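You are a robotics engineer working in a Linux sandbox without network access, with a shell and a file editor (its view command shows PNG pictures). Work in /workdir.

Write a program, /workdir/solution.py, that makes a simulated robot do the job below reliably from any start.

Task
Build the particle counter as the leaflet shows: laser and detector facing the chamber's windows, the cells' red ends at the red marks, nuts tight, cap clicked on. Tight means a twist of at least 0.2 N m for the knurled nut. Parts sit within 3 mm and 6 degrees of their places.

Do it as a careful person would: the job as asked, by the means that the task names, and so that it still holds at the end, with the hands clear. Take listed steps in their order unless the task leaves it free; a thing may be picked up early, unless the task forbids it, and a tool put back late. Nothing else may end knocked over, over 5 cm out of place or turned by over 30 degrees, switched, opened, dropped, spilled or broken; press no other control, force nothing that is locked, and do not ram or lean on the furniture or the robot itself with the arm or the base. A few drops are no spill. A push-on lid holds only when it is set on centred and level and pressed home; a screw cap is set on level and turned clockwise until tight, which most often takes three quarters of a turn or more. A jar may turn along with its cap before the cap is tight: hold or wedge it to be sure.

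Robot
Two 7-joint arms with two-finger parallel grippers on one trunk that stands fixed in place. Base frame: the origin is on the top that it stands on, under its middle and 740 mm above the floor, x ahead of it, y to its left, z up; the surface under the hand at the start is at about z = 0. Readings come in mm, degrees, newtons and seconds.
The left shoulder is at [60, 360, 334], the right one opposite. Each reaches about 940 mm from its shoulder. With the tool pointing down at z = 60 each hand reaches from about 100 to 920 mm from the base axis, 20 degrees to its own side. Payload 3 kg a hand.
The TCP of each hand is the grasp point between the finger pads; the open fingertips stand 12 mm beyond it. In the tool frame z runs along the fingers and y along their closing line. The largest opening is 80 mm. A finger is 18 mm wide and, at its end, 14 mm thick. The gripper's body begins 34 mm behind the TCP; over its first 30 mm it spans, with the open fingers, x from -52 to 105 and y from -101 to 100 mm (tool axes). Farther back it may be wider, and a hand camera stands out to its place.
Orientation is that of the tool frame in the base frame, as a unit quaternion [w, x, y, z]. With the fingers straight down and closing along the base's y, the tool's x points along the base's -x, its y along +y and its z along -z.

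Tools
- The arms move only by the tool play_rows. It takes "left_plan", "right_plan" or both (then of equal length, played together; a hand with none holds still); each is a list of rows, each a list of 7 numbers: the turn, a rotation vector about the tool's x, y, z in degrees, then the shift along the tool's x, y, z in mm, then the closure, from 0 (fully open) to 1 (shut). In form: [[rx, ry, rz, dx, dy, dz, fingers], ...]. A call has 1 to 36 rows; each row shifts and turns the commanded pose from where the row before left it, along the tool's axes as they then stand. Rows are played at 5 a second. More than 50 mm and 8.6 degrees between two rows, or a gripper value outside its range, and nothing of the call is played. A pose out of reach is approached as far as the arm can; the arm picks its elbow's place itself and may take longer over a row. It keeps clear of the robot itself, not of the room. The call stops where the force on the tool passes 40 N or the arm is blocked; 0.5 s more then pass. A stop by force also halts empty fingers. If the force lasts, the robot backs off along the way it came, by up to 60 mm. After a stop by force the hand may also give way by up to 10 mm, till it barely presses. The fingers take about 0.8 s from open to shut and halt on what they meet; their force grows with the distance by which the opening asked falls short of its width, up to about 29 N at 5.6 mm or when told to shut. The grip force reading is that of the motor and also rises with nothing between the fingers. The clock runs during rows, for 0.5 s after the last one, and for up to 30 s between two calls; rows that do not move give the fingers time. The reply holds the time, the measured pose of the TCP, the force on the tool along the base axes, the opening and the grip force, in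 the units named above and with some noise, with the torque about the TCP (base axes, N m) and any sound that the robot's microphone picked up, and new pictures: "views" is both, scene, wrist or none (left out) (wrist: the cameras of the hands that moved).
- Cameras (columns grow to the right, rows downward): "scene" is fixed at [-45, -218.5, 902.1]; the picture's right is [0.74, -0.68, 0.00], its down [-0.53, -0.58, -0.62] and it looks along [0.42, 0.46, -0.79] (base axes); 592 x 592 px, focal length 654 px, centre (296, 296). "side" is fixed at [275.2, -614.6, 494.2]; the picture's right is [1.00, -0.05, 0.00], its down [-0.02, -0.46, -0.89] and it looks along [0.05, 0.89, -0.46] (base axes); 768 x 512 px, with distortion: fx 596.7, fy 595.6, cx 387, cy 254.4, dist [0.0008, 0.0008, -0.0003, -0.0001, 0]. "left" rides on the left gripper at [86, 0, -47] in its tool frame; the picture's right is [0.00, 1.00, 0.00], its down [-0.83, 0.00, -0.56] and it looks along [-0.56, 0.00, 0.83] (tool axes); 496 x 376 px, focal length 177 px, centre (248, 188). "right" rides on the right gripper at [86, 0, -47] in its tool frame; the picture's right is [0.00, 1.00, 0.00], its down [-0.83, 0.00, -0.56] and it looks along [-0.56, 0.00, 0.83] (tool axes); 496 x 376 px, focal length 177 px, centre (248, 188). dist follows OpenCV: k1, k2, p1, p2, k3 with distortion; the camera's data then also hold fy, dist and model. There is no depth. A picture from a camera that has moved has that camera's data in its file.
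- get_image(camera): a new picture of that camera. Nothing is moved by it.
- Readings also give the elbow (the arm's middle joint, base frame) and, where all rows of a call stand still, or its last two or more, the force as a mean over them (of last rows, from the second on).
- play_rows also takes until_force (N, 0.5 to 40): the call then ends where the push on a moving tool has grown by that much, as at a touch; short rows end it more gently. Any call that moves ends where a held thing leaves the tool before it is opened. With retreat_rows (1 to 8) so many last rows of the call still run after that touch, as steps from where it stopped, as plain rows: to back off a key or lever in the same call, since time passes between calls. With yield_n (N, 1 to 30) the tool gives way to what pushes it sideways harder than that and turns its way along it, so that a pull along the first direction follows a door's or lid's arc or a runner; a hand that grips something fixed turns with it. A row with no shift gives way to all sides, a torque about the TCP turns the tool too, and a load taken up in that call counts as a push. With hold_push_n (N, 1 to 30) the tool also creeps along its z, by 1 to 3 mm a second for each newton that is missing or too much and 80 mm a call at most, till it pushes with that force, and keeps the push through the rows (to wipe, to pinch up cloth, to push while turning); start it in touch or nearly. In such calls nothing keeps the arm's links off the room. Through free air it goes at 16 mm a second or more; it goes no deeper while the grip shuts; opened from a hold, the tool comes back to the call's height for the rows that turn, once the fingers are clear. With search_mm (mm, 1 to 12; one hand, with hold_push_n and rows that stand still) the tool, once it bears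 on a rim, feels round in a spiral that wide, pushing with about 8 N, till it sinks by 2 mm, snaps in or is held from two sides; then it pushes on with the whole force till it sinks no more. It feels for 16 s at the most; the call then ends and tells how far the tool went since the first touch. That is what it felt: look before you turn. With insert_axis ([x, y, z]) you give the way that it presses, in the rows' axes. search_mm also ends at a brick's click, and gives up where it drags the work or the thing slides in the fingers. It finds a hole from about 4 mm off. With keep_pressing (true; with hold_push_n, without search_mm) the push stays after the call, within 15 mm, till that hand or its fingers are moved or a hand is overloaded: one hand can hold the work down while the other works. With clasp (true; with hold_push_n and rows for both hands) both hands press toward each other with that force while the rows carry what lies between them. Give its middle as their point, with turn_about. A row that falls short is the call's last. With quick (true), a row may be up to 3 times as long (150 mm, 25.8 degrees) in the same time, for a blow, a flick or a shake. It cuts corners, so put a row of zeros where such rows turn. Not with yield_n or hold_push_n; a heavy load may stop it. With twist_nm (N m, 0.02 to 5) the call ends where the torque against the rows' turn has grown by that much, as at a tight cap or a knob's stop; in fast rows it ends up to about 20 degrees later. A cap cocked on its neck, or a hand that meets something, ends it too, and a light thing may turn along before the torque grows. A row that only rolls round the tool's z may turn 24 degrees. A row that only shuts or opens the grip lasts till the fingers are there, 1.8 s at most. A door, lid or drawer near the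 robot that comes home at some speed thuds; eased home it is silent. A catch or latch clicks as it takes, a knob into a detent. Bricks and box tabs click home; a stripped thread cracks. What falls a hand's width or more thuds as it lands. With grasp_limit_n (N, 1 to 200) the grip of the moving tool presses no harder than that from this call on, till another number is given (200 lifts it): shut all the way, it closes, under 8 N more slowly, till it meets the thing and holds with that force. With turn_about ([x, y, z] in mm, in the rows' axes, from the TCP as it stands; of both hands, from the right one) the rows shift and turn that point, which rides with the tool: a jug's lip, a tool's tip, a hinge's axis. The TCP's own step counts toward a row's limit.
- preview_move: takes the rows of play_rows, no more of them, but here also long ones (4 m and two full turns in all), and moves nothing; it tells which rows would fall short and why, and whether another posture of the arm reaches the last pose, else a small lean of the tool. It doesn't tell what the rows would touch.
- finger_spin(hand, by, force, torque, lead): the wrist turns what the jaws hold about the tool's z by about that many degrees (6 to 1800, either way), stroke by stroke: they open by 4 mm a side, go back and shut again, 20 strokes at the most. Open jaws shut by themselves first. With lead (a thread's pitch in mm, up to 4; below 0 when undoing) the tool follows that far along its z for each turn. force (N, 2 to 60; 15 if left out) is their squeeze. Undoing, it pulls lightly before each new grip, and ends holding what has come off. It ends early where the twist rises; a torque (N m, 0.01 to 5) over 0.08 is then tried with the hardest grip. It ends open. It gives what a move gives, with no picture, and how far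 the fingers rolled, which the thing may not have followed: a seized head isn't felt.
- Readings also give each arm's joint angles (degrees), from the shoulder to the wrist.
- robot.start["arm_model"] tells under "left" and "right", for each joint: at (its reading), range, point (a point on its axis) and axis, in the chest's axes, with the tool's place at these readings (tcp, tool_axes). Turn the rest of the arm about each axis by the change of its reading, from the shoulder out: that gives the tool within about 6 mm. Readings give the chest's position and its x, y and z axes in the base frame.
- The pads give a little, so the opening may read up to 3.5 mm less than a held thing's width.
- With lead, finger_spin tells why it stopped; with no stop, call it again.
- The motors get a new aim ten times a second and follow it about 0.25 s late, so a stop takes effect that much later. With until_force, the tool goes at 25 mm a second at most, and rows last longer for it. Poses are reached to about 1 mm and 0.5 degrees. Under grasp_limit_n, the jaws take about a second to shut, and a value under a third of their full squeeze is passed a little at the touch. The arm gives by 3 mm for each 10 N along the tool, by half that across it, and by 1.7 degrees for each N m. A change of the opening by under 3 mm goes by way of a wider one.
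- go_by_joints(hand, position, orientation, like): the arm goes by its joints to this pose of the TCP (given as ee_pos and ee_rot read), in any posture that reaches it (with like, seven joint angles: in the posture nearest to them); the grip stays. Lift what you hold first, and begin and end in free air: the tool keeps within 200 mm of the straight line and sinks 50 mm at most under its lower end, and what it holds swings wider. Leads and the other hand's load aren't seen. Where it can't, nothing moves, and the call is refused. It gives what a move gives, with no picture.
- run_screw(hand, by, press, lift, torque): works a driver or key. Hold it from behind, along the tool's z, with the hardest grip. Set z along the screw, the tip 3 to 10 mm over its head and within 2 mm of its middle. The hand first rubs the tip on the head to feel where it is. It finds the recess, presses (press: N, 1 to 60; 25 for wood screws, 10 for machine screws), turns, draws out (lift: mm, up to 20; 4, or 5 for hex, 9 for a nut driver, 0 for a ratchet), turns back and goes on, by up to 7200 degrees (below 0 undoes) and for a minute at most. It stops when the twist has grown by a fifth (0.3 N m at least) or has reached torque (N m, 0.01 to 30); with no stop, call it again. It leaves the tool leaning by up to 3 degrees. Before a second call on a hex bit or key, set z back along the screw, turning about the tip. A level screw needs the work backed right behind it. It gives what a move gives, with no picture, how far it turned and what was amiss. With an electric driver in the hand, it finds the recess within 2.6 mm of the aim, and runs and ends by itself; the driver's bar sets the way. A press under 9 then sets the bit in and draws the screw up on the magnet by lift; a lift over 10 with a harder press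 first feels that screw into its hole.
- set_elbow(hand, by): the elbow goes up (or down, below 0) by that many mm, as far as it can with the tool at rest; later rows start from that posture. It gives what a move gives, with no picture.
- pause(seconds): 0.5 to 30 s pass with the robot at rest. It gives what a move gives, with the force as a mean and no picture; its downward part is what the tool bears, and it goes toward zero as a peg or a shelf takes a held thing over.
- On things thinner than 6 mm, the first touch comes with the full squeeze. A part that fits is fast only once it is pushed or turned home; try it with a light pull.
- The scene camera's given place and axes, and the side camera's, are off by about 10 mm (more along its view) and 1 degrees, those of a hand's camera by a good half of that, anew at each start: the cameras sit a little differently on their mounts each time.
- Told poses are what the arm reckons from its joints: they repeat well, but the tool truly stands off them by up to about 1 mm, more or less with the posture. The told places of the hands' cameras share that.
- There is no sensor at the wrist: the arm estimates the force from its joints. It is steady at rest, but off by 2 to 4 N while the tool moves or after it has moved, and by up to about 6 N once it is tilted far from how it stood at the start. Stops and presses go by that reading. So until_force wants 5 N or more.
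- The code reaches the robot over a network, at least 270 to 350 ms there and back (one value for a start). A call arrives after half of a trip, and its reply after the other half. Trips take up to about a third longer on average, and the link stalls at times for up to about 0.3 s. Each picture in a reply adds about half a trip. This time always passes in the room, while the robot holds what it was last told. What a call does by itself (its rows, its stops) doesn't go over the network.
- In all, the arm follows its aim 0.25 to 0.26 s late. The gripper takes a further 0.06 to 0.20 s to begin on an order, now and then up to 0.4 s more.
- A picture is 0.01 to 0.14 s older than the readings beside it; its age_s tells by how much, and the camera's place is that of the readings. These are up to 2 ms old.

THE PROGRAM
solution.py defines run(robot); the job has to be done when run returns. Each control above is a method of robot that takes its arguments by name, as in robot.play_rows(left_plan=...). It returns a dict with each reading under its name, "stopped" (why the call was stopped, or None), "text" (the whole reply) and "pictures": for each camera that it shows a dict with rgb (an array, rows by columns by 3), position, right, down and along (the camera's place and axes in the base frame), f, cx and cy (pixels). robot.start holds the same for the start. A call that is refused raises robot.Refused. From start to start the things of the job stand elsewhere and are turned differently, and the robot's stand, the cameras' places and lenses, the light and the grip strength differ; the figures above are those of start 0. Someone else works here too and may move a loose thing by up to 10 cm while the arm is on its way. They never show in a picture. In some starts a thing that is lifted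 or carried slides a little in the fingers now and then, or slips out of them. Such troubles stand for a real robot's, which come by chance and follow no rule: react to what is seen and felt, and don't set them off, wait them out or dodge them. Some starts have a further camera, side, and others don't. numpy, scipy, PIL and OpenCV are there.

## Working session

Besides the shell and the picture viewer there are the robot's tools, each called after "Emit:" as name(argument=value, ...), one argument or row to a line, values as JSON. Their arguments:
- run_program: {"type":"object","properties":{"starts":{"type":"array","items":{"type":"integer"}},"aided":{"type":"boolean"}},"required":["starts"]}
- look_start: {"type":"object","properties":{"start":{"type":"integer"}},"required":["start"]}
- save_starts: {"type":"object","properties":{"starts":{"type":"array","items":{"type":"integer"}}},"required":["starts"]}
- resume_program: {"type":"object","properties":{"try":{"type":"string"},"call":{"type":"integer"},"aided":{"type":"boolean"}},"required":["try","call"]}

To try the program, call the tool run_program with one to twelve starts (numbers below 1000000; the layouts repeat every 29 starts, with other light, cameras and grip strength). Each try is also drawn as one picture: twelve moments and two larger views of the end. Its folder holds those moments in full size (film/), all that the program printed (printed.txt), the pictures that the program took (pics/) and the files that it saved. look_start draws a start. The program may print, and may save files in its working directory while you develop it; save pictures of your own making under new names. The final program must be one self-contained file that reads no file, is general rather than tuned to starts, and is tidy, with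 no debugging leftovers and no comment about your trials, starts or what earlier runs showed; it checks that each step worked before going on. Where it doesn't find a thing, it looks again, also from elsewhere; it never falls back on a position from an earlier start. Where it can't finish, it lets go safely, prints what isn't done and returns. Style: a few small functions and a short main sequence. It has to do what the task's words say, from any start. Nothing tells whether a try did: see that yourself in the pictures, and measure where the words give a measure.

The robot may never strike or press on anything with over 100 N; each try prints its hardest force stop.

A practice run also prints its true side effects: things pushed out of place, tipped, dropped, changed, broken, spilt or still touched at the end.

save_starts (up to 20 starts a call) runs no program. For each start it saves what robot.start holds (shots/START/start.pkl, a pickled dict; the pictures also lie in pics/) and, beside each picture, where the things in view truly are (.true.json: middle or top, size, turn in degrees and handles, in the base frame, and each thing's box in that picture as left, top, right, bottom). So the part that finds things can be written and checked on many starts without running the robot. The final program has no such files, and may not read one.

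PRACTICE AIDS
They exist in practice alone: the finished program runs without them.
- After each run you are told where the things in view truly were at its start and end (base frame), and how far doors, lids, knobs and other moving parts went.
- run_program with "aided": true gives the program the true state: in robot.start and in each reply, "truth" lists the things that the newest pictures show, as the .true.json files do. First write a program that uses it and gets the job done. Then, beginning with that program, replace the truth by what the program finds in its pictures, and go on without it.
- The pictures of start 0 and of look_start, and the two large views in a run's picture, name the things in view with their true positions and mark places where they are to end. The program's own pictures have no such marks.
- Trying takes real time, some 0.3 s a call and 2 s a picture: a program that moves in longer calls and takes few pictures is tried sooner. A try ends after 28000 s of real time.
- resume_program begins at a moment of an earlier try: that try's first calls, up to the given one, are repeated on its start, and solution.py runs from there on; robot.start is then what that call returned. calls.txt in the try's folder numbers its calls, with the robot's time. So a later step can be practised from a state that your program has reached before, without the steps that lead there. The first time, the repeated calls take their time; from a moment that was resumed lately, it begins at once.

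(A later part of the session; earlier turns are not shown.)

```bash
cd /workdir; cat src/b00_colours.py src/b1_kit.py src/c0_view.py
```

```text
# ---------------------------------------------------------------- colours
# A tint is (red against blue, green against both, brightness against the table's), in logarithms.
# Each material has a usual tint, a spread of its saturation and a spread of its brightness.

COLOURS = {
    "wood": (0.36, 0.045, 0, 0.05, 0.13), "grey": (0, 0, 0.1, 0.04, 0.16), "white": (0.07, 0.008, 0.08, 0.07, 0.17),
    "dark": (0.15, 0.015, -0.55, 0.18, 0.16), "red": (0.75, -0.33, -0.22, 0.25, 0.2),
    "orange": (0.95, 0.07, -0.15, 0.25, 0.17), "gold": (0.8, 0.2, -0.15, 0.2, 0.18),
    "yellow": (0.75, 0.3, -0.1, 0.25, 0.18), "green": (-0.1, 0.4, -0.25, 0.17, 0.2),
    "teal": (-0.55, 0.31, -0.18, 0.22, 0.17), "blue": (-0.5, -0.07, -0.25, 0.2, 0.17),
    "purple": (-0.12, -0.33, -0.25, 0.13, 0.17), "metal": (0.1, 0.008, 0.03, 0.11, 0.17), "any": (0, 0, 0, 1, 1),
}
COLOUR_NAMES = list(COLOURS)
WOOD, GREY, DARK, METAL, ANY = (COLOUR_NAMES.index(name) for name in ("wood", "grey", "dark", "metal", "any"))
TINTS, SATURATION_SPREAD, BRIGHTNESS_SPREAD = np.split(np.float32(list(COLOURS.values())), [3, 4], 1)
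HUES = np.float32(unit(TINTS[:, :2] + (1e-3, 1e-4)))
SPREADS = np.c_[SATURATION_SPREAD, 0.02 + 0.09 * norm(TINTS[:, :2] - (0.2, 0)), BRIGHTNESS_SPREAD].astype(np.float32)
SPREADS[COLOUR_NAMES.index("green"), 1] = 0.13


def tint(rgb):
    return np.log(rgb + 6) @ np.float32([[0.7, -0.4, 0.15], [0, 0.8, 0.15], [-0.7, -0.4, 0.15]])


def strangeness(tints, colours):
    """Minus the log likelihood that the materials show these tints."""
    a, b, light = np.moveaxis(tints - TINTS[colours], -1, 0)
    (cos, sin), spread = np.moveaxis(HUES[colours], -1, 0), np.moveaxis(SPREADS[colours], -1, 0)
    distance = ((a * cos + b * sin) / spread[0]) ** 2 + ((b * cos - a * sin) / spread[1]) ** 2 + (light / spread[2]) ** 2
    return 3.5 * np.log1p(distance / 4) + np.log(SPREADS.prod(1) / 1e-3)[colours]


# ---------------------------------------------------------------- the kit
# The base plate's axes are about the robot's: x away from it, y to its left. Each part is
# described as it sits in the finished counter, with its origin under its middle.

DECK = 8
SEATS = {
    "chamber": (49, -11, DECK), "laser": (49, 118, DECK),
    "white lens": (49, 34, DECK), "red lens": (49, 56, DECK), "blue lens": (49, 78, DECK),
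    "green lens": (49, -112, DECK), "purple lens": (49, -82, DECK), "yellow lens": (49, -56, DECK),
    "sleeve": (49, -11, 42.5), "jet": (49, -11, 52), "cap": (49, -11, 80),
    "cell 1": (-26, 107, DECK), "cell 2": (-62, 107, DECK),
    "spacer 1": (-44, -52, DECK), "spacer 2": (-44, -128, DECK),
    "capsule": (-44, -2, DECK), "pump": (-44, 40, DECK), "board": (-44, -90, 22),
    "nut 1": (-44, -52, 23.6), "nut 2": (-44, -128, 23.6),
}
RACK_PLACES = {colour + " lens": shift(0, 67.5 - 27 * k, 10)
               for k, colour in enumerate(["yellow", "blue", "green", "red", "purple", "white"])}
ALONG_Y = turn(X, -90)


def mark(colour, width, z):
    """A round spot or hole on a level face."""
    return rod(colour, width, (z, z + 0.1))


def cell_holder(colour, floor):
    end = [wall(colour, 24.5, 33.5, (floor, 21)), *placed(turn(Z, 90), wall(colour, (19, 36), 9.7, (floor, 21))),
           *placed(turn(Z, -90), wall(colour, (-36, -19), 9.7, (floor, 21)))]
    return end + placed(turn(Z, 180), *end)


def base_plate():
    def at(name, *solids):
        return placed(shift(*SEATS[name][:2]), *solids)

    solids = [block("grey", 167.6, 299.5, (0, DECK))]
    for name, x, y, top in [("laser", 27, 37.3, 17.8), ("chamber", 45, 45, 17.8), ("pump", 45, 25, 16.5),
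                            *[(lens, 35.2, 9.2, 20.2) for lens in RACK_PLACES]]:
        solids += at(name, *socket("dark", x, y, (DECK, top)))
    solids += at("capsule", rod("dark", 21.5, (DECK, 19.5)), mark("any", 11, 19.5))
    for k in "12":
        solids += at("cell " + k, *cell_holder("dark", DECK), block("red", 24.5, (-37.3, -36), (DECK, 22.3)))
        solids += at("spacer " + k, rod("metal", 5.8, (DECK, 35)))
    return solids + [block("metal", 24, y, (0, 3)) for y in ((150, 174), (-174, -150))]


def lens(colour):
    solids = [block(colour, 34, 8, (0, 42))]
    if colour != "green":
        return solids + placed(shift(z=24) @ ALONG_Y, rod("any", 21, (-4.1, 4.1)))
    return solids + [block("any", 12, 8, (42, 42.1)),
                     *placed(shift(z=24) @ ALONG_Y, rod("gold", 18, (4, 4.1)), rod("dark", 11, (4.1, 4.2)))]


def leaflet(colour):
    rings, _ = block(colour, (0, 185), 420, (0, 268))
    rings[1, :, X] = 137, 141, 141, 137
    return [(rings, colour)]


SLAB, PLATE, LEAFLET = Shape(base_plate()[:1], 4), Shape(base_plate(), 3), Shape(leaflet("white"), 5)
BENCH_END, BENCH_BACK = 580, 420
NEXT_KIT = Shape([block("any", (-150, -30), (-655, -532), (0, 115)), block("any", (-150, 50), (-900, -690), (0, 110)),
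                  *placed(shift(160, -825), *leaflet("any"))], 8)
ARM_FOOT = Shape([block("any", (-150, 35), 184, (0, 26)), rod("any", (150, 120), (0, 140)), block("any", (-130, 0), 130, (0, 110)),
                  rod("any", 122, (140, 260)), rod("any", 200, (260, 400))], 6)
POST = Shape([rod("any", 98, (0, 60)), rod("any", 50, (60, 90)), block("any", (-60, 58), 54, (85, 110)),
              block("any", (-80, 10), 60, (110, 400))], 5)
STAND = Shape([block("white", 38, 100, (0, 22)), *placed(shift(y=25), mark("any", 11, 22)),
               *placed(shift(y=-25), mark("any", 11, 22))], 3)
TRAY = Shape([block("white", 72, 90, (2, 7)), block("white", 50, 70, (0, 2)), *placed(shift(18), *cell_holder("white", 7)),
              *placed(shift(-18), *cell_holder("white", 7))], 3)
EMPTY_RACK = [block("white", 56, 170, (2, 10)), block("white", 40, 150, (0, 2))] + [
    solid for place in RACK_PLACES.values()
    for solid in placed(shift(y=place[Y, 3]), *socket("white", 35.2, 9.2, (10, 21)))]
RACK = Shape(EMPTY_RACK, 3)
FULL_RACK = Shape(EMPTY_RACK[:2] + [solid for name, place in RACK_PLACES.items()
                                    for solid in placed(place, *lens(name.split()[0]))], 3,
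                  clues=[(colour, RACK_PLACES[colour + " lens"][:3, 3] + (0, 0, 36), 20) for colour in ("blue", "green", "red")])
ROUND, HALF = turn(Z, np.arange(360)), turn(Z, [0, 180])
SYMMETRIES = {"sleeve": ROUND, "jet": ROUND, "cap": ROUND, "capsule": ROUND, "nut": ROUND, "chamber": HALF,
              "spacer": np.vstack([ROUND, shift(z=14) @ turn(X, 180) @ ROUND]),
              "cell": shift(z=9) @ turn(Y, np.arange(360)) @ shift(z=-9),
              **{name: HALF for name in RACK_PLACES if name != "green lens"}}
CLUES = {"jet": [("dark", (0, 0, 40), 7)], "capsule": [("teal", (0, 0, 53), 7)]}
SHAPES = {name: Shape(solids, 1.5, SYMMETRIES.get(name, HALF[:1]), CLUES.get(name, ())) for name, solids in {
    "chamber": [block("dark", 44, 44, (0, 46)), block("red", 4.4, (11, 22), (46, 46.1)),
                block("red", 4.4, (-22, -11), (46, 46.1)),
                *placed(shift(z=24) @ ALONG_Y, rod("gold", 18, (-22.2, 22.2)), rod("dark", 11.5, (-22.3, 22.3)))],
    "laser": [block("gold", 25.6, 35.6, (0, 36)), *placed(shift(z=24) @ ALONG_Y, rod("dark", 13, (-26, -17.8)))],
    **{name: lens(name.split()[0]) for name in RACK_PLACES},
    "sleeve": [rod("gold", 17.4, (0, 11.5)), rod("gold", 26, (11.5, 22.8)), mark("dark", 8.8, 22.8)],
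    "jet": [rod("metal", 7, (0, 13.5)), rod("metal", 15.6, (13.5, 25.3)), rod("metal", 7.9, (25.3, 38)),
            rod("metal", (7.9, 5.5), (38, 40)), mark("dark", 4.2, 40)],
    "cap": [rod("orange", 13.8, (0, 14))],
    "cell": placed(shift(z=9) @ ALONG_Y, rod("red", 17.8, (-32, -21)), rod("teal", 17.8, (-21, 32)),
                   mark("metal", 14, 32)),
    "spacer": [rod("dark", 14.8, (0, 14))],
    "capsule": [rod("teal", 8, (0, 12)), rod("teal", 25, (12, 17.3)), rod("white", 24.3, (17.3, 43.7)),
                rod("white", (24.3, 5.6), (43.7, 49)), rod("teal", 5.6, (49, 55))],
    "pump": [block("blue", 43.7, 23.7, (0, 25.8)), *placed(shift(9.2), rod("metal", 20.8, (25.8, 43.8))),
             *placed(shift(-13.8, 6), rod("metal", 4, (25.8, 34))), *placed(shift(-13.8, -6), rod("metal", 4, (25.8, 34)))],
    "board": [block("green", 53.6, 101, (0, 1.5)), block("dark", (-1.7, 19.7), 33.8, (1.5, 11.8)),
              block("metal", (0.3, 17.7), 29.9, (11.8, 11.9)), block("any", (-21, -9), (4, 16), (1.5, 3)),
              block("metal", (-23, -17), (-19, -5), (1.5, 6.5)), block("any", (-12, -6), (-20, 0), (1.5, 2.5)),
              *placed(shift(y=38), mark("wood", 6.8, 1.5)), *placed(shift(y=-38), mark("wood", 6.8, 1.5))],
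    "nut": [rod("red", 16.2, (0, 6)), rod("red", 26.7, (6, 14.1)), mark("dark", 6, 14.1)],
}.items()}


# ---------------------------------------------------------------- pictures

class View:
    """A picture of a hand camera, with its colours referred to the table's wood."""

    def __init__(self, arm, picture):
        self.arm, self.told = arm, camera_pose(picture)
        self.focal, self.centre = picture["f"], np.array([picture["cx"], picture["cy"]]) - 0.5
        self.rgb = cv2.GaussianBlur(np.float32(picture["rgb"]), (0, 0), 0.5)
        self.size = np.array(self.rgb.shape[1::-1])
        self.tool, self.opening = arm.pose, arm.opening
        self.tints = against_wood(tint(self.rgb))

    @property
    def pose(self):
        return shift(*self.arm.told_offset) @ self.told @ self.arm.correction

    def pixels(self, points, pose=None):
        pose = self.pose if pose is None else pose
        seen = (points - pose[:3, 3]) @ pose[:3, :3]
        return seen[..., :2] / np.maximum(seen[..., 2:], 1e-3) * self.focal + self.centre

    def rays(self, pixels):
        return unit(np.c_[(pixels - self.centre) / self.focal, np.ones(len(pixels))]) @ self.pose[:3, :3].T

    def inside(self, pixels, margin=2):
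        return ((pixels > margin) & (pixels < self.size - 1 - margin)).all(-1)

    def hand(self):
        return Thing(hand_shape(round(self.opening)), self.pose @ inv(self.arm.mount))

    def cast(self, things, pixels):
        return cast([*things, self.hand()], self.pose[:3, 3], self.rays(pixels))

    def expect(self, things):
        """Notes for each pixel how tall the known thing in it is, and how badly that thing explains its tint."""
        self.colours, self.tops = np.full(self.size[::-1], WOOD, np.uint8), np.zeros(self.size[::-1], np.float32)
        solids, pose = [], self.pose
        for thing in [*things, self.hand()]:
            points = apply(thing.pose, thing.shape.corners)
            ahead = (points - pose[:3, 3]) @ pose[:3, Z]
            table = np.c_[self.pixels(points).clip(-3000, 3000), points[:, Z], ahead]
            solids += zip(np.split(table, thing.shape.starts), thing.shape.colours)
        for table, colour in sorted(solids, key=lambda solid: solid[0][:, 2].max()):
            if table[:, 3].max() > 0:
                hull = cv2.convexHull(np.int32(table[:, :2] * 16))
                cv2.fillConvexPoly(self.colours, hull, int(colour), shift=4)
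                cv2.fillConvexPoly(self.tops, hull, 999 if colour == ANY and np.ptp(table[:, 2]) > 25
                                   else table[:, 2].max(), shift=4)
        self.unexplained = np.minimum(strangeness(self.tints, self.colours), 7)

    def evidence(self, points, colours):
        """How far the picture speaks for (1) or against (-1) these colours at the points; and which of them show."""
        pixels = self.pixels(points)
        column, row = np.moveaxis(np.int32(pixels.clip(0, self.size - 1) + 0.5), -1, 0)
        shows = self.inside(pixels) & (self.tops[row, column] < points[..., Z] + 8) & (colours != ANY)
        evidence = np.tanh((self.unexplained[row, column] - strangeness(self.tints[row, column], colours)) / 2)
        return np.where((colours == METAL) & (self.colours[row, column] == GREY), evidence.clip(0, 1), evidence), shows

    def outline(self, thing, others):
        """The thing's edge points that show, their pixels, their normals and the change of tint across them."""
        shape, eye = thing.shape, apply(inv(thing.pose), self.pose[:3, 3])
        facing = (shape.edge_faces * (eye - shape.edge_points)).sum(-1) > 0
        sharp = (shape.edge_faces[0] * shape.edge_faces[1]).sum(-1) < 0.8
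        pixels = self.pixels(apply(thing.pose, shape.edge_points))
        k = np.flatnonzero(((facing[0] != facing[1]) | facing[0] & sharp) & self.inside(pixels, 4))
        way = self.pixels(apply(thing.pose, shape.edge_points[k] + 0.1 * shape.edge_ways[k])) - pixels[k]
        normals = unit(way)[:, ::-1] * (1, -1)
        sides = np.vstack([pixels[k] - 0.4 * normals, pixels[k] + 0.4 * normals])
        depth, owner, colour, face = (a.reshape(2, len(k), *a.shape[1:]) for a in self.cast([thing, *others], sides))
        distance = norm(eye - shape.edge_points[k])
        covered = ((depth < distance * 0.975) & (owner != 0)).any(0) | (depth < distance * 0.975).all(0)
        plain = (colour[0] == colour[1]) & (((face[0] * face[1]).sum(-1) > 0.8) | (colour[0] == DARK))
        shows = (owner == 0).any(0) & ~covered & ~plain & (colour != ANY).any(0)
        change = (TINTS[colour[1]] - TINTS[colour[0]]) * (colour < METAL).all(0)[:, None]
        return shape.edge_points[k][shows], pixels[k][shows], normals[shows], change[shows]

    def match(self, thing, others, reach):
        """For each edge point that shows: the point, its normal, where the picture has that edge, and how surely."""
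        points, pixels, normals, change = self.outline(thing, others)
        steps = np.arange(-reach - 2, reach + 2.1, 0.5)
        line = pixels[:, None] + steps[:, None] * normals[:, None]
        along = 0.7 * normals[:, None, ::-1] * (1, -1)
        rgb, tints = (sample(image, line + along) + sample(image, line - along) for image in (self.rgb, self.tints))
        slope = norm(rgb[:, 5:-1] - rgb[:, 1:-5]) + norm(rgb[:, 4:-2] - rgb[:, 2:-4])
        before, here, after = slope[:, :-2], slope[:, 1:-1], slope[:, 2:]
        seen = (tints[:, 7:-1] - tints[:, 1:-7]) / 2
        wanted = np.maximum(norm(change), 1e-6)[:, None]
        trust = np.where(wanted > 0.2, (seen * change[:, None]).sum(-1) / wanted / np.minimum(0.7 * wanted, 0.4),
                         np.minimum(norm(seen) / 0.25, 0.6)).clip(0, 1)
        trust *= (here >= before) & (here > after)
        best = np.arange(len(points)), (trust * np.sqrt(here) * np.exp(-(steps[4:-4] / reach) ** 2)).argmax(1)
        fine = (0.25 * (before - after) / np.minimum(before + after - 2 * here, -1e-6))[best].clip(-0.25, 0.25)
        return points, normals, pixels + (steps[4:-4][best[1]] + fine)[:, None] * normals, trust[best]


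def against_wood(tints):
    """Takes the camera's colour cast and the broad shadows out, going by the table's wood."""
    coarse, wood = tints[::4, ::4], TINTS[WOOD, :2]
    for spread in (0.1, 0.06, 0.04, 0.04):
        weights = np.exp(-(norm(coarse[..., :2] - wood) / spread) ** 2 / 2) * (coarse[..., 0] > 0.18) + 1e-9
        wood = np.average(coarse[..., :2], (0, 1), weights)
    usual = np.average(coarse[..., 2], None, weights)
    near = [cv2.GaussianBlur(np.float32(image), (0, 0), 9) for image in (weights * (coarse[..., 2] - usual), weights)]
    tints[..., 2] -= usual + cv2.resize(near[0] / (near[1] + 0.1), tints.shape[1::-1])
    tints[..., :2] -= wood - TINTS[WOOD, :2]
    return tints


def sample(image, pixels):
    """The image between its pixels, for a table of pixels."""
    if not pixels.size:
        return np.zeros(pixels.shape[:-1] + image.shape[2:])
    return cv2.remap(image, np.float32(pixels), None, cv2.INTER_LINEAR, borderMode=cv2.BORDER_REPLICATE)


@functools.lru_cache(None)
def hand_shape(opening):
    """What the hand may hide from its own camera."""
    return Shape([block("any", *zip(low, high)) for low, high in hand_boxes(opening)[:7] + [(-1,) * 3, (1,) * 3]], 20)


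def settle(misses, start, spread, rounds=4):
    """Robust least squares: the values, held near zero by their spreads, that make the weighted misses small."""
    values = np.array(start, float)
    for _ in range(rounds):
        miss, weight = misses(values)
        slopes = np.transpose([(misses(values + step)[0] - miss) / 0.01 for step in 0.01 * np.eye(len(values))])
        weight = weight / (1 + (miss / max(0.3, 1.2 * np.median(np.abs(miss[weight > 0.1])))) ** 2)
        stiffness = slopes.T * weight @ slopes + np.diag(1 / np.square(spread))
        values -= np.linalg.solve(stiffness, slopes.T * weight @ miss + values / np.square(spread))
    return values
```

```bash
cd /workdir; cat src/c1_find.py
```

```text
# ---------------------------------------------------------------- finding things

LEVEL = (5, 5, 0, 0, 0, 10)


def calibrate(arm, views, plate_pose):
    """Finds how the camera truly sits on the hand, from views of the base plate; gives the plate's pose."""
    values = np.zeros(12)

    def placing(values):
        return motion(values[:6]), nudged(plate_pose, values[6:])

    def misses(values):
        correction, pose = placing(values)
        return joined((view.pixels(apply(pose, points), view.pose @ inv(arm.correction) @ correction), *found)
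                      for view, (points, *found) in matches)

    for shape, reach in [(SLAB, 24), (SLAB, 16), (SLAB, 8), (SLAB, 4), (PLATE, 4), (PLATE, 2.5), (PLATE, 1.5)]:
        arm.correction, pose = placing(values)
        matches = [(view, view.match(Thing(shape, pose), [], reach)) for view in views]
        values = settle(misses, values, [6, 6, 12, 0.6, 0.6, 0.6, 30, 30, 0.3, 0.005, 0.005, 1])
    arm.correction, pose = placing(values)
    return pose


def joined(matches):
    """Misses across the edges, and their weights, from (pixels, normals, found pixels, trust) of several views."""
    pixels, normals, found, trust = map(np.concatenate, zip(*matches))
    return ((pixels - found) * normals).sum(1), trust


def find_plate(views):
    """The grey slab with wood all round it."""
    x, y = np.meshgrid(np.arange(100, 700, 4.0), np.arange(-600, 800, 4.0))
    grey = seen = 0
    for view in views:
        pixels = view.pixels(np.stack([x, y, 0 * x + DECK], -1))
        shows = view.inside(pixels) & (pixels[..., 1] < 0.75 * view.size[1])
        grey, seen = grey + shows * (norm(sample(view.tints, pixels)[..., :2]) < 0.18), seen + shows
    grey = (grey + 0.005) / (seen + 0.01)
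    inner, outer = ndimage.uniform_filter(grey, (75, 42)), ndimage.uniform_filter(grey, (87, 54))
    score = inner - (outer * 87 * 54 - inner * 75 * 42) / (87 * 54 - 75 * 42)
    k = np.argmax(score)
    return shift(x.flat[k], y.flat[k]), score.flat[k]


def fit(views, thing, others, spread, reaches=(4, 2.5, 1.5), axes=np.eye(4)):
    """Moves the thing till its edges lie on those of the pictures; spread says how freely, along and about the axes."""
    pivot = shift(*thing.middle - axes[:3, 3]) @ axes
    start, values = inv(pivot) @ thing.pose, np.zeros(6)

    def misses(values):
        pose = pivot @ motion(values) @ start
        return joined((view.pixels(apply(pose, points)), *found) for view, (points, *found) in matches)

    for reach in reaches:
        matches = [(view, view.match(thing, others, reach)) for view in views]
        if sum(found[3].sum() for _, found in matches) > 3:
            values = settle(misses, values, np.maximum(spread, 1e-3), 3)
            thing.pose = pivot @ motion(values) @ start


def support(views, thing, others):
    """How well the pictures bear the thing out in its colours and its edges, from 0 to 1."""
    colour, edges = [np.zeros(10)], [np.zeros(10)]
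    for view in views:
        points = apply(thing.pose, thing.shape.skin[:300])
        depth, owner, colours, _ = view.cast([thing, *others], view.pixels(points))
        evidence, shows = view.evidence(points, colours)
        colour.append(evidence[shows & (owner == 0) & (depth > norm(points - view.pose[:3, 3]) - 1)])
        points, normals, found, trust = view.match(thing, others, 1.5)
        miss = ((view.pixels(apply(thing.pose, points)) - found) * normals).sum(1)
        edges.append(trust * np.exp(-miss ** 2))
    thing.support = np.concatenate(colour).mean(), np.concatenate(edges).mean()
    return 0.3 * np.concatenate(colour).mean() + 0.7 * np.concatenate(edges).mean()


def likeness(views, shape, poses, count=120):
    """A quick measure of how well the colours of the pictures suit the shape, for many poses."""
    turned = poses[:, :3, :3].transpose(0, 2, 1)
    points, normals = shape.skin[:count] @ turned + poses[:, None, :3, 3], shape.skin_normals[:count] @ turned
    total = weights = np.zeros(len(poses))
    for view in views:
        evidence, shows = view.evidence(points, shape.skin_colours[:count])
        weight = shows * (normals * unit(view.pose[:3, 3] - points)).sum(-1).clip(0, 1)
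        total, weights = total + (weight * evidence).sum(1), weights + weight.sum(1)
    return total / (weights + 10)


@functools.lru_cache(None)
def rests(shape, any_side):
    """The ways in which the shape can lie on the table, with its middle over the origin."""
    poses = []
    for side in [np.eye(4), *turn(X, [90, -90, 180]), *turn(Y, [90, -90])][:6 if any_side else 1]:
        for pose in turn(Z, np.arange(0, 360, 30 if shape.radius < 80 else 10)) @ shape.resting(side @ shift(*-shape.middle), 0):
            if all(shape.angle_between(pose, other) > 9 for other in poses):
                poses.append(pose)
    return np.array(poses)


def spots(views, colour, size, heights, area, count):
    """The places in the area where a patch of that colour and size shows best from all sides."""
    step = min(3.0, size / 3)
    x, y = np.meshgrid(*(np.arange(low, high, step) for low, high in area))
    best = -np.inf
    for height in heights:
        total = seen = 0
        for view in views:
            evidence, shows = view.evidence(np.stack([x, y, 0 * x + height], -1), colour)
            weight = shows / (np.hypot(x - view.pose[X, 3], y - view.pose[Y, 3]) ** 2 + view.pose[Z, 3] ** 2)
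            total, seen = total + evidence * weight, seen + weight
        core, around = (ndimage.gaussian_filter((total - 3e-6) / (seen + 6e-6), size / step / k) for k in (8, 1.5))
        best = np.maximum(best, core - around.clip(-0.3, 1))
    peaks = np.flatnonzero((best == ndimage.maximum_filter(best, int((size + 9) / step))) & (best > -0.2))
    return [(x.flat[k], y.flat[k]) for k in peaks[np.argsort(-best.flat[peaks])][:count]]


def climb(views, shape, poses, loose=False):
    """Lets the poses wander toward better likeness, dropping the worst; gives the rest with their scores."""
    random, stride = np.random.default_rng(0), min(2 + shape.radius / 6, 7)
    for scale in (1, 0.8, 0.6, 0.4, 0.3, 0.2, 0.15):
        steps = random.normal(size=(len(poses), max(4, 120 // len(poses)), 6)) * scale
        steps *= (stride, stride, 3 * loose, 10 * loose, 10 * loose, min(15, 500 / shape.radius))
        steps[:, 0] = 0
        middles = poses @ np.r_[shape.middle, 1]
        tries = turn(X, steps[..., 3]) @ turn(Y, steps[..., 4]) @ turn(Z, steps[..., 5]) @ poses[:, None]
        tries[..., :3, 3] += (middles[:, None] - tries @ np.r_[shape.middle, 1])[..., :3] + steps[..., :3]
        scores = likeness(views, shape, tries.reshape(-1, 4, 4)).reshape(len(poses), -1)
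        keep = np.argsort(-scores.max(1))[:max(4, len(poses) * 3 // 5)]
        poses, scores = tries[keep, scores.argmax(1)[keep]], scores.max(1)[keep]
    return list(zip(scores, poses))


def closest(views, point, count=6):
    """The nearest views in which the point is not hidden."""
    return sorted((view for view in views if view.evidence(np.asarray(point) + (0, 0, 15), WOOD)[1]),
                  key=lambda view: norm(view.pose[:3, 3] - point))[:count]


def overlap(thing, others):
    """How deep the thing reaches into the others."""
    points = apply(thing.pose, thing.shape.skin[:60])
    return max([other.shape.depth_of(apply(inv(other.pose), points)).max() for other in others
                if norm(other.middle - thing.middle) < other.shape.radius + thing.shape.radius], default=-99)


def fitted(views, shape, pose, others, spread=LEVEL):
    """A thing that is fitted to the pictures from that pose on, with its score."""
    thing = Thing(shape, pose)
    fit(views, thing, others, spread)
    thing.score = support(views, thing, others) - 0.02 * np.clip(overlap(thing, others) - 1, 0, 12)
    return thing


def best_of(things):
    """The best supported thing; upright ones are likelier."""
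    return max(things, key=lambda thing: thing.score + 0.03 * (thing.pose[Z, Z] > 0.9), default=None)


def polish(views, thing, others):
    """Tries whether the thing faces another way, or leans on something."""
    shape, pivot = thing.shape, shift(*apply(thing.pose, thing.shape.middle * (0, 0, 1)))
    turned = [pose for pose in pivot @ turn(Z, [90, 180, 270]) @ inv(pivot) @ thing.pose
              if shape.angle_between(pose, thing.pose) > 30]
    thing = best_of(fitted(views, shape, pose, others) for pose in [thing.pose, *turned])
    if len(views) < 2:
        return thing
    starts = [thing.pose, climb(views, shape, thing.pose[None], loose=True)[0][1]]
    leaning = best_of(fitted(views, shape, pose, others, (5, 5, 5, 10, 10, 10)) for pose in starts)
    differs = abs(leaning.middle[Z] - thing.middle[Z]) > 2 or norm(leaning.pose[Z, :3] - thing.pose[Z, :3]) > 0.12
    return leaning if differs and leaning.score > thing.score + 0.04 else thing


def search(views, shape, others, area, any_side=True):
    """The likeliest places of the shape in the area, the best first; the views must expect the others."""
    things = []
    for number, (colour, point, size) in enumerate(shape.clues):
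        ways = rests(shape, any_side and not number)
        clues = ways @ np.r_[point, 1]
        heights = {round(height / 4) * 4 + level for height in clues[:, Z] for level in (0, DECK)}
        for x, y in spots(views, COLOUR_NAMES.index(colour), size, heights, area, 4):
            near = closest(views, (x, y, 15))
            starts = np.array([shift(x - clue[X], y - clue[Y], level) @ way
                               for level in sorted({0, level_at(others, x, y)}) for way, clue in zip(ways, clues)])
            guesses = [pose for _, pose in climb(near, shape, starts)]
            poses = guesses[:1] + [pose for pose in guesses[1:] if pose[Z, Z] > 0.9 > guesses[0][Z, Z]][:1]
            things.append(best_of(fitted(near, shape, pose, others) for pose in poses + [*starts[-1:]] * (len(ways) == 1)))
    things.sort(key=lambda thing: -thing.score)
    return [polish(closest(views, thing.middle), thing, others) for thing in things[:1]] + things[1:]


def level_at(things, x, y):
    """The height of the base plate or the tray, if one of them is at that place."""
    for thing in things:
        if thing.shape in (PLATE, TRAY):
            offset = np.abs(apply(inv(thing.pose), np.array([x, y, 0]))[:2])
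            if (offset < thing.shape.corners[:8, :2].max(0) + 3).all():
                return thing.shape.corners[:8, Z].max()
    return 0


def find_leaflet(views, plate, others):
    """The white wedge behind the base plate."""
    for view in views:
        view.expect(others)
    found = []
    for x in range(110, 191, 16):
        poses = np.array([plate.pose @ shift(x, y) @ turn(Z, yaw) for y in range(-110, 111, 10) for yaw in (-6, 0, 6)])
        found.append(Thing(LEAFLET, poses[likeness(views, LEAFLET, poses, 2000).argmax()]))
        fit(views, found[-1], others, (10, 20, 0, 0, 0, 3), (10, 6, 4, 2))
    return max(found, key=lambda thing: support(views, thing, others))
```

```bash
cd /workdir; cat src/d_arm.py src/e_plan.py
```

```text
# ---------------------------------------------------------------- arms

UPPER_ARM, FOREARM, WRIST = np.array([82.5, 0, 316]), np.array([-82.5, 0, 384]), np.array([-88.0, 0, 207])
PARKED = np.array([0, -30, 0, 90, 0, 120, 0.0])


def hand_boxes(opening, closing_to=80):
    """Boxes (low and high corner, tool frame) around the fingers on their way, the body and the camera."""
    inner, outer = min(opening, closing_to) / 2, opening / 2
    fingers = [[(-9, inner, -7), (9, outer + 14.5, 12)], [(-10, inner + 3, -20), (10, outer + 22, -5)],
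               [(-11, inner + 8, -34), (11, outer + 27, -18)]]
    fingers += [[(a[0], -b[1], a[2]), (b[0], -a[1], b[2])] for a, b in fingers]
    body = [[(-21, -102, -60), (21, 102, -32)], [(-32, -102, -150), (32, 102, -60)],
            [(-53, -17, -92), (0, 17, -34)], [(65, -18, -88), (114, 18, -44)], [(0, -8, -100), (80, 8, -62)]]
    return np.array(fingers + body, float)


def box_distance(boxes, points):
    """Least distance of the points from each box; below zero inside."""
    out = np.abs(points[:, None] - boxes.mean(1)) - (boxes[:, 1] - boxes[:, 0]) / 2
    return (norm(np.maximum(out, 0)) + np.minimum(out.max(-1), 0)).min(0, initial=99)


def corners(boxes):
    return np.where(np.array(list(itertools.product((0, 1), repeat=3))), boxes[:, None, 0], boxes[:, None, 1]).reshape(-1, 3)


class Arm:
    """Kinematics, state and basic moves of one arm."""

    def __init__(self, robot, side):
        self.robot, self.side = robot, side
        model = robot.start["arm_model"][side]
        self.shoulder = np.add(robot.start["chest position"], model["point"][0])
        self.limits = np.array(model["range"], float)
        self.signs = np.where(np.arange(7) % 2, 1, np.sign(model["axis"][0][2]))
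        self.closure, self.offset, self.barred = 0.0, np.zeros(3), []
        self.read(robot.start)
        self.aim = self.pose
        self.told_mount = inv(self.pose) @ camera_pose(robot.start["pictures"][side])
        self.correction, self.told_offset = np.eye(4), np.zeros(3)

    @property
    def mount(self):
        return self.told_mount @ self.correction

    def read(self, reply):
        w, x, y, z = reply[self.side + "_ee_rot"]
        self.pose = shift(*self.offset + reply[self.side + "_ee_pos"])
        self.pose[:3, :3] = Rotation.from_quat([x, y, z, w]).as_matrix()
        self.joints = np.array(reply[self.side + "_joint angles"], float)
        self.opening = reply[self.side + "_grip_width"]
        self.force = np.array(reply[self.side + "_wrist_force"])
        self.reply = reply
        return reply

    def links(self, joints):
        """Tool poses, and spheres (x, y, z, radius) along the arm, for rows of joint angles."""
        q = np.atleast_2d(joints) * self.signs
        upper = shift(*self.shoulder) @ turn(Z, q[:, 0]) @ turn(Y, q[:, 1]) @ turn(Z, q[:, 2])
        fore = upper @ shift(*UPPER_ARM) @ turn(Y, q[:, 3]) @ shift(*FOREARM) @ turn(Z, q[:, 4])
        tool = fore @ turn(Y, q[:, 5]) @ shift(*WRIST) @ turn(Z, q[:, 6])
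        chain = [(upper, 0, 0, 95), (upper, 0, 110, 75), (upper, 15, 210, 75), (upper, 82, 316, 100),
                 (fore, 0, -280, 75), (fore, 0, -190, 85), (fore, 0, -100, 100), (fore, 0, 0, 100),
                 (tool, 0, -250, 65), (tool, 0, -170, 60)]
        spheres = [np.c_[link[:, :3] @ (x, 0, z, 1), np.full(len(q), radius)] for link, x, z, radius in chain]
        return tool, np.stack(spheres, 1)

    def postures(self, pose):
        """All joint angles that give the pose, in steps of the last joint."""
        q7 = np.arange(*np.sort(self.limits[6] * self.signs[6]), 2)
        hand = (pose @ turn(Z, -q7))[:, :3, :3]
        wrist = pose[:3, 3] - self.shoulder - hand @ WRIST
        seen = np.einsum("nji,nj->ni", hand, wrist)
        a, b = norm(UPPER_ARM), norm(FOREARM)
        found = []
        with np.errstate(invalid="ignore"):
            q4 = np.degrees(np.arccos((norm(wrist) ** 2 - a * a - b * b) / (2 * a * b))
                            + np.arccos(UPPER_ARM @ FOREARM / (a * b)))
            bent = turn(Y, -q4)[:, :3, :3] @ UPPER_ARM + FOREARM
            for way in (1, -1):
                q6 = np.degrees(way * np.arccos(bent[:, Z] / np.hypot(seen[:, X], seen[:, Z]))
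                                - np.arctan2(seen[:, X], seen[:, Z]))
                across = np.einsum("nij,nj->ni", turn(Y, q6)[:, :3, :3], seen)
                q5 = np.degrees(np.arctan2(0, bent[:, X]) - np.arctan2(across[:, Y], across[:, X]))
                upper = hand @ (turn(Y, -q6) @ turn(Z, -q5) @ turn(Y, -q4))[:, :3, :3]
                for lean in (1, -1):
                    q123 = np.degrees([np.arctan2(lean * upper[:, Y, Z], lean * upper[:, X, Z]),
                                       lean * np.arccos(upper[:, Z, Z]),
                                       np.arctan2(lean * upper[:, Z, Y], -lean * upper[:, Z, X])])
                    found.append(np.stack([*q123, q4, q5, q6, q7], 1))
        low, high = self.limits.T
        joints = (np.vstack(found) * self.signs - low) % 360 + low
        return joints[((joints > low + 2) & (joints < high - 2)).all(1)]

    def strain(self, joints):
        """How awkward postures are: twisted, near a joint's end or stretched."""
        room = np.minimum(joints - self.limits[:, 0], self.limits[:, 1] - joints)
        return ((joints[:, 2] / 70) ** 2 + (joints[:, 4] / 70) ** 2 + (joints[:, 0] / 130) ** 2
                + (np.maximum(1 - room / (20, 15, 20, 10, 20, 15, 30), 0) ** 2).sum(1) * 4
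                + np.maximum(1 - (joints[:, 3] - 27) / 30, 0) ** 2 * 6)

    def play(self, rows, **options):
        """Plays rows; the aim follows them unless the arm stopped or fell short."""
        plan = [[*map(float, step[3:]), *map(float, step[:3]), self.closure] for step in rows]
        reply = self.read(self.robot.play_rows(**{self.side + "_plan": plan}, **options))
        for step in rows:
            self.aim = self.aim @ motion(step)
        if reply["stopped"] or max(gap(self.aim, self.pose)) > 6:
            self.aim = self.pose
        return reply

    def slide(self, goal, speed=150, **options):
        """Moves the tool in a straight line; tells whether it got there."""
        way = step_of(inv(self.aim) @ goal)
        count = int(min(max(norm(way[:3]) * 5 / speed, norm(way[3:]) / 6) + 1, 36))
        stations = [self.aim @ motion(way * k / count) for k in range(count + 1)]
        reply = self.play([step_of(inv(a) @ b) for a, b in zip(stations, stations[1:])], **options)
        return not reply["stopped"] and max(gap(goal, self.pose)) < 3

    def swing(self, joints, pose):
        x, y, z, w = Rotation.from_matrix(pose[:3, :3]).as_quat().tolist()
        reply = self.read(self.robot.go_by_joints(hand=self.side, position=(pose[:3, 3] - self.offset).tolist(),
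                                                  orientation=[w, x, y, z], like=joints.tolist()))
        self.aim = pose if not reply["stopped"] and max(gap(pose, self.pose)) < 3 else self.pose
        if reply["stopped"]:
            raise Trouble("the %s arm was stopped on its way" % self.side)

    def open_to(self, opening):
        self.closure = float(np.clip(1 - opening / 80, 0, 1))
        return self.play([np.zeros(6)])

    def align(self, views):
        """Makes the told places of the camera agree with those of the tool."""
        matrix = np.vstack([np.c_[view.told[:3, :3], np.eye(3)] for view in views])
        apart = np.concatenate([(view.tool - view.told @ inv(self.told_mount))[:3, 3] for view in views])
        self.told_offset = np.linalg.lstsq(matrix, apart, rcond=0.02)[0][3:]
        self.told_mount = motion(np.mean([step_of(inv(view.tool) @ shift(*self.told_offset) @ view.told)
                                          for view in views], 0))

    def shift_frame(self, offset):
        """Lets this arm's positions agree with the common frame."""
        self.offset, self.told_offset = self.offset + offset, self.told_offset + offset
        self.pose, self.aim = shift(*offset) @ self.pose, shift(*offset) @ self.aim

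    def picture(self, opening=None):
        self.closure = self.closure if opening is None else float(1 - opening / 80)
        return View(self, self.play([np.zeros(6)], views="wrist")["pictures"][self.side])

    def corrected(self, goal):
        """The aim that brings the tool to the goal, if it misses as it does now."""
        return goal @ inv(self.pose) @ self.aim


def camera_pose(picture):
    pose = shift(*picture["position"])
    pose[:3, :3] = Rotation.from_matrix(np.transpose([picture[k] for k in ("right", "down", "along")])).as_matrix()
    return pose
# ---------------------------------------------------------------- room to move

LIFT = 50


def rough(pose):
    return tuple((pose[:3] * (10, 10, 10, 0.06)).round().flat)


class Room:
    """The free room of one arm among the things, the walls and the other arm."""

    def __init__(self, arm, other, things, plate):
        self.arm, self.other = arm, other + (0, 0, 0, 28)
        self.known = {rough(pose): (np.inf, None) for pose in arm.barred}
        self.points = np.vstack([apply(thing.pose, thing.shape.points) for thing in things])
        self.tree = cKDTree(self.points[self.points[:, Z] > 20])
        self.walls = plate.pose[:2, 3] + (BENCH_BACK, BENCH_END)
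        self.slabs = [thing.shape.planes[0] @ inv(thing.pose) for thing in things if thing.shape in (PLATE, LEAFLET)]

    def around(self, pose):
        """The same room, for a hand that stays near that place."""
        room = copy.copy(self)
        room.points = self.points[(norm(self.points - pose[:3, 3]) < 260) & (self.points[:, Z] > 0.5)]
        return room

    def hand_gap(self, pose, boxes, below=0.0):
        return self.hand_gaps(pose, boxes, below).min()

    def hand_gaps(self, pose, boxes, below=0.0):
        """Room round each box of the hand; what lies lower than its lowest point by more than below doesn't count."""
        reach = apply(pose, corners(boxes))
        low, high = reach.min(0) - (20, 20, below), reach.max(0) + 20
        near = apply(inv(pose), self.points[((self.points > low) & (self.points < high)).all(1)])
        near = near[((near > boxes[:, 0].min(0) - 20) & (near < boxes[:, 1].max(0) + 20)).all(1)]
        gaps = np.minimum(box_distance(boxes, near), 20) - 2 * (boxes[:, 1, Z] < -25)
        sunk = low[Z] + below < 0 or any((reach @ slab[:, :3].T + slab[:, 3]).max(1).min() < 0 for slab in self.slabs)
        return np.minimum(gaps, -1 if sunk else (self.walls - reach[:, :2]).min() - 15)

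    def arm_gaps(self, joints):
        """Least room round the arm's links, for rows of joint angles."""
        spheres = self.arm.links(joints)[1][:, 2:]
        centres, radii = spheres[..., :3], spheres[..., 3]
        gaps = np.minimum(self.tree.query(centres[:, 1:], distance_upper_bound=130)[0] - radii[:, 1:], 50).min(1)
        others = norm(centres[:, :, None] - self.other[:, :3]) - self.other[:, 3]
        for room in (others.min(-1), (self.walls - centres[..., :2]).min(-1), centres[..., Z] - 30):
            gaps = np.minimum(gaps, (room - radii).min(1))
        return gaps

    def posture(self, pose, near=None, pull=200):
        """The cost and joint angles of the best clear posture for the pose."""
        joints = self.arm.postures(pose)
        if not len(joints):
            return np.inf, None
        cost = self.arm.strain(joints) + (0 if near is None else (np.abs(joints - near).max(1) / pull) ** 2)
        joints, cost = joints[np.argsort(cost)[:80]], np.sort(cost)[:80]
        gaps = self.arm_gaps(joints)
        cost = np.where(gaps > -15, cost + (np.minimum(gaps - 10, 0) / 15) ** 2, np.inf)
        return cost.min(), joints[cost.argmin()] if np.isfinite(cost.min()) else None

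    def working_posture(self, pose):
        """The cost and joint angles of a posture over the pose, from which the tool can go straight down to it."""
        key = rough(pose)
            strain, joints = self.posture(shift(z=LIFT) @ pose, self.arm.joints)
            if strain < 30:
                strain = max(strain, self.posture(pose, joints, 15)[0] - 0.5)
            if strain < 30 and self.hand_gap(shift(z=LIFT) @ pose, hand_boxes(40)) < 1:
                strain = np.inf
            self.known[key] = strain, joints

    def is_clear(self, start, goal, boxes):
        """Whether the arm can go straight from one posture to the other."""
        line = np.linspace(start, goal, int(np.abs(goal - start).max() / 4) + 4)
        arm, poses = self.arm_gaps(line), self.arm.links(line)[0]
        if arm.min() < min(arm[0] - 3, arm[-1] - 3, 5):
            return False
        ends = np.minimum([self.hand_gap(pose, boxes, 20) for pose in poses[[0, -1]]], 12) - 1.5
        away = [norm(poses[:, :3, 3] - pose[:3, 3]) / 10 + end for pose, end in zip(poses[[0, -1]], ends)]
        wanted = np.minimum(np.min(away, 0), 10.5)
        return all(self.hand_gap(pose, boxes, 20) > gap_ for pose, gap_ in zip(poses[1:-1], wanted[1:-1]))

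    def exits(self, joints, boxes):
        """The posture, and those above and in front of it that can be reached straight from it."""
        pose, inward = self.arm.links(joints)[0][0], np.sign(self.arm.shoulder[Y])
        steps = [(0, 0, 50), (0, 0, 120), (0, 0, 220), (-80, 0, 120), (90, 0, 30), (150, 0, 130), (120, 120 * inward, 90)]
        moved = [self.posture(shift(*step) @ pose, joints, 25)[1] for step in steps]
        return [[]] + [[via] for via in moved if via is not None and self.is_clear(joints, via, boxes)]

    def routes(self, start, goal, boxes):
        """Clear lists of postures from the start to the goal, the shortest first."""
        if self.is_clear(start, goal, boxes):
            yield [goal]
        high = [np.r_[joints[0], PARKED[1:6], joints[6]] for joints in (start, goal)]
        ends = list(itertools.product(self.exits(start, boxes), self.exits(goal, boxes)))
        for middle in [], [(high[0] + high[1]) / 2], high, [PARKED]:
            ways = [([start, *a][-1:] + middle + [*b, goal][:1], a + middle + b + [goal]) for a, b in ends]
            ways.sort(key=lambda way: np.sum(np.abs(np.diff([start, *way[1]], axis=0))[:, :6].max(1) + 10))
            clear = (way for across, way in ways
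                     if len(way) > 1 and all(self.is_clear(*leg, boxes) for leg in zip(across, across[1:])))
            yield from itertools.islice(clear, 2)

    def travel(self, joints, pose, boxes):
        """Brings the arm into the posture, which gives the pose, by a clear way."""
        for _ in range(2):
            start = self.arm.joints
            for way in self.routes(start, joints, boxes):
                if all(self.leg(via, pose if via is joints else None) for via in way):
                    return
                if start is not self.arm.joints:
                    break
        raise NoWay("the %s arm finds no way" % self.arm.side)

    def leg(self, joints, pose=None, splits=2):
        """One straight way of the joints; the robot takes a wide curve only in pieces."""
        try:
            self.arm.swing(joints, self.arm.links(joints)[0][0] if pose is None else pose)
            return True
        except self.arm.robot.Refused:
            if not splits or np.abs(joints - self.arm.joints).max() < 20:
                return False
            return self.leg((self.arm.joints + joints) / 2, None, splits - 1) and self.leg(joints, pose, splits - 1)

    def reach(self, options, boxes):
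        """Goes to the best of several (cost, pose) that it can reach; tells whether it did."""
        ranked = []
        for cost, pose in sorted(options, key=lambda option: option[0]):
            if len(ranked) > 2 and cost > sorted(entry[0] for entry in ranked)[2]:
                break
            strain, joints = self.posture(pose, self.arm.joints)
            if strain < 12 and self.hand_gap(pose, boxes, 20) > 10:
                ranked.append((cost + strain, joints, pose))
        for _, joints, pose in sorted(ranked, key=lambda entry: entry[0])[:3]:
            with contextlib.suppress(NoWay):
                self.travel(joints, pose, boxes)
                return True
        return False


def viewpoints(arm, point, distance, azimuth, dip):
    """(cost, tool pose) for looking at the point, about from that direction."""
    return [((swing / 30) ** 2 + (tilt / 12) ** 2 + (farther / 50) ** 2,
             shift(*point) @ turn(Z, azimuth + swing) @ turn(Y, dip + tilt) @ shift(-distance - farther)
             @ turn(Y, 90) @ turn(Z, 90) @ inv(arm.mount))
            for swing in range(-75, 76, 15) for tilt in (-24, -12, 0, 12) for farther in (0, 50, 100)]
```

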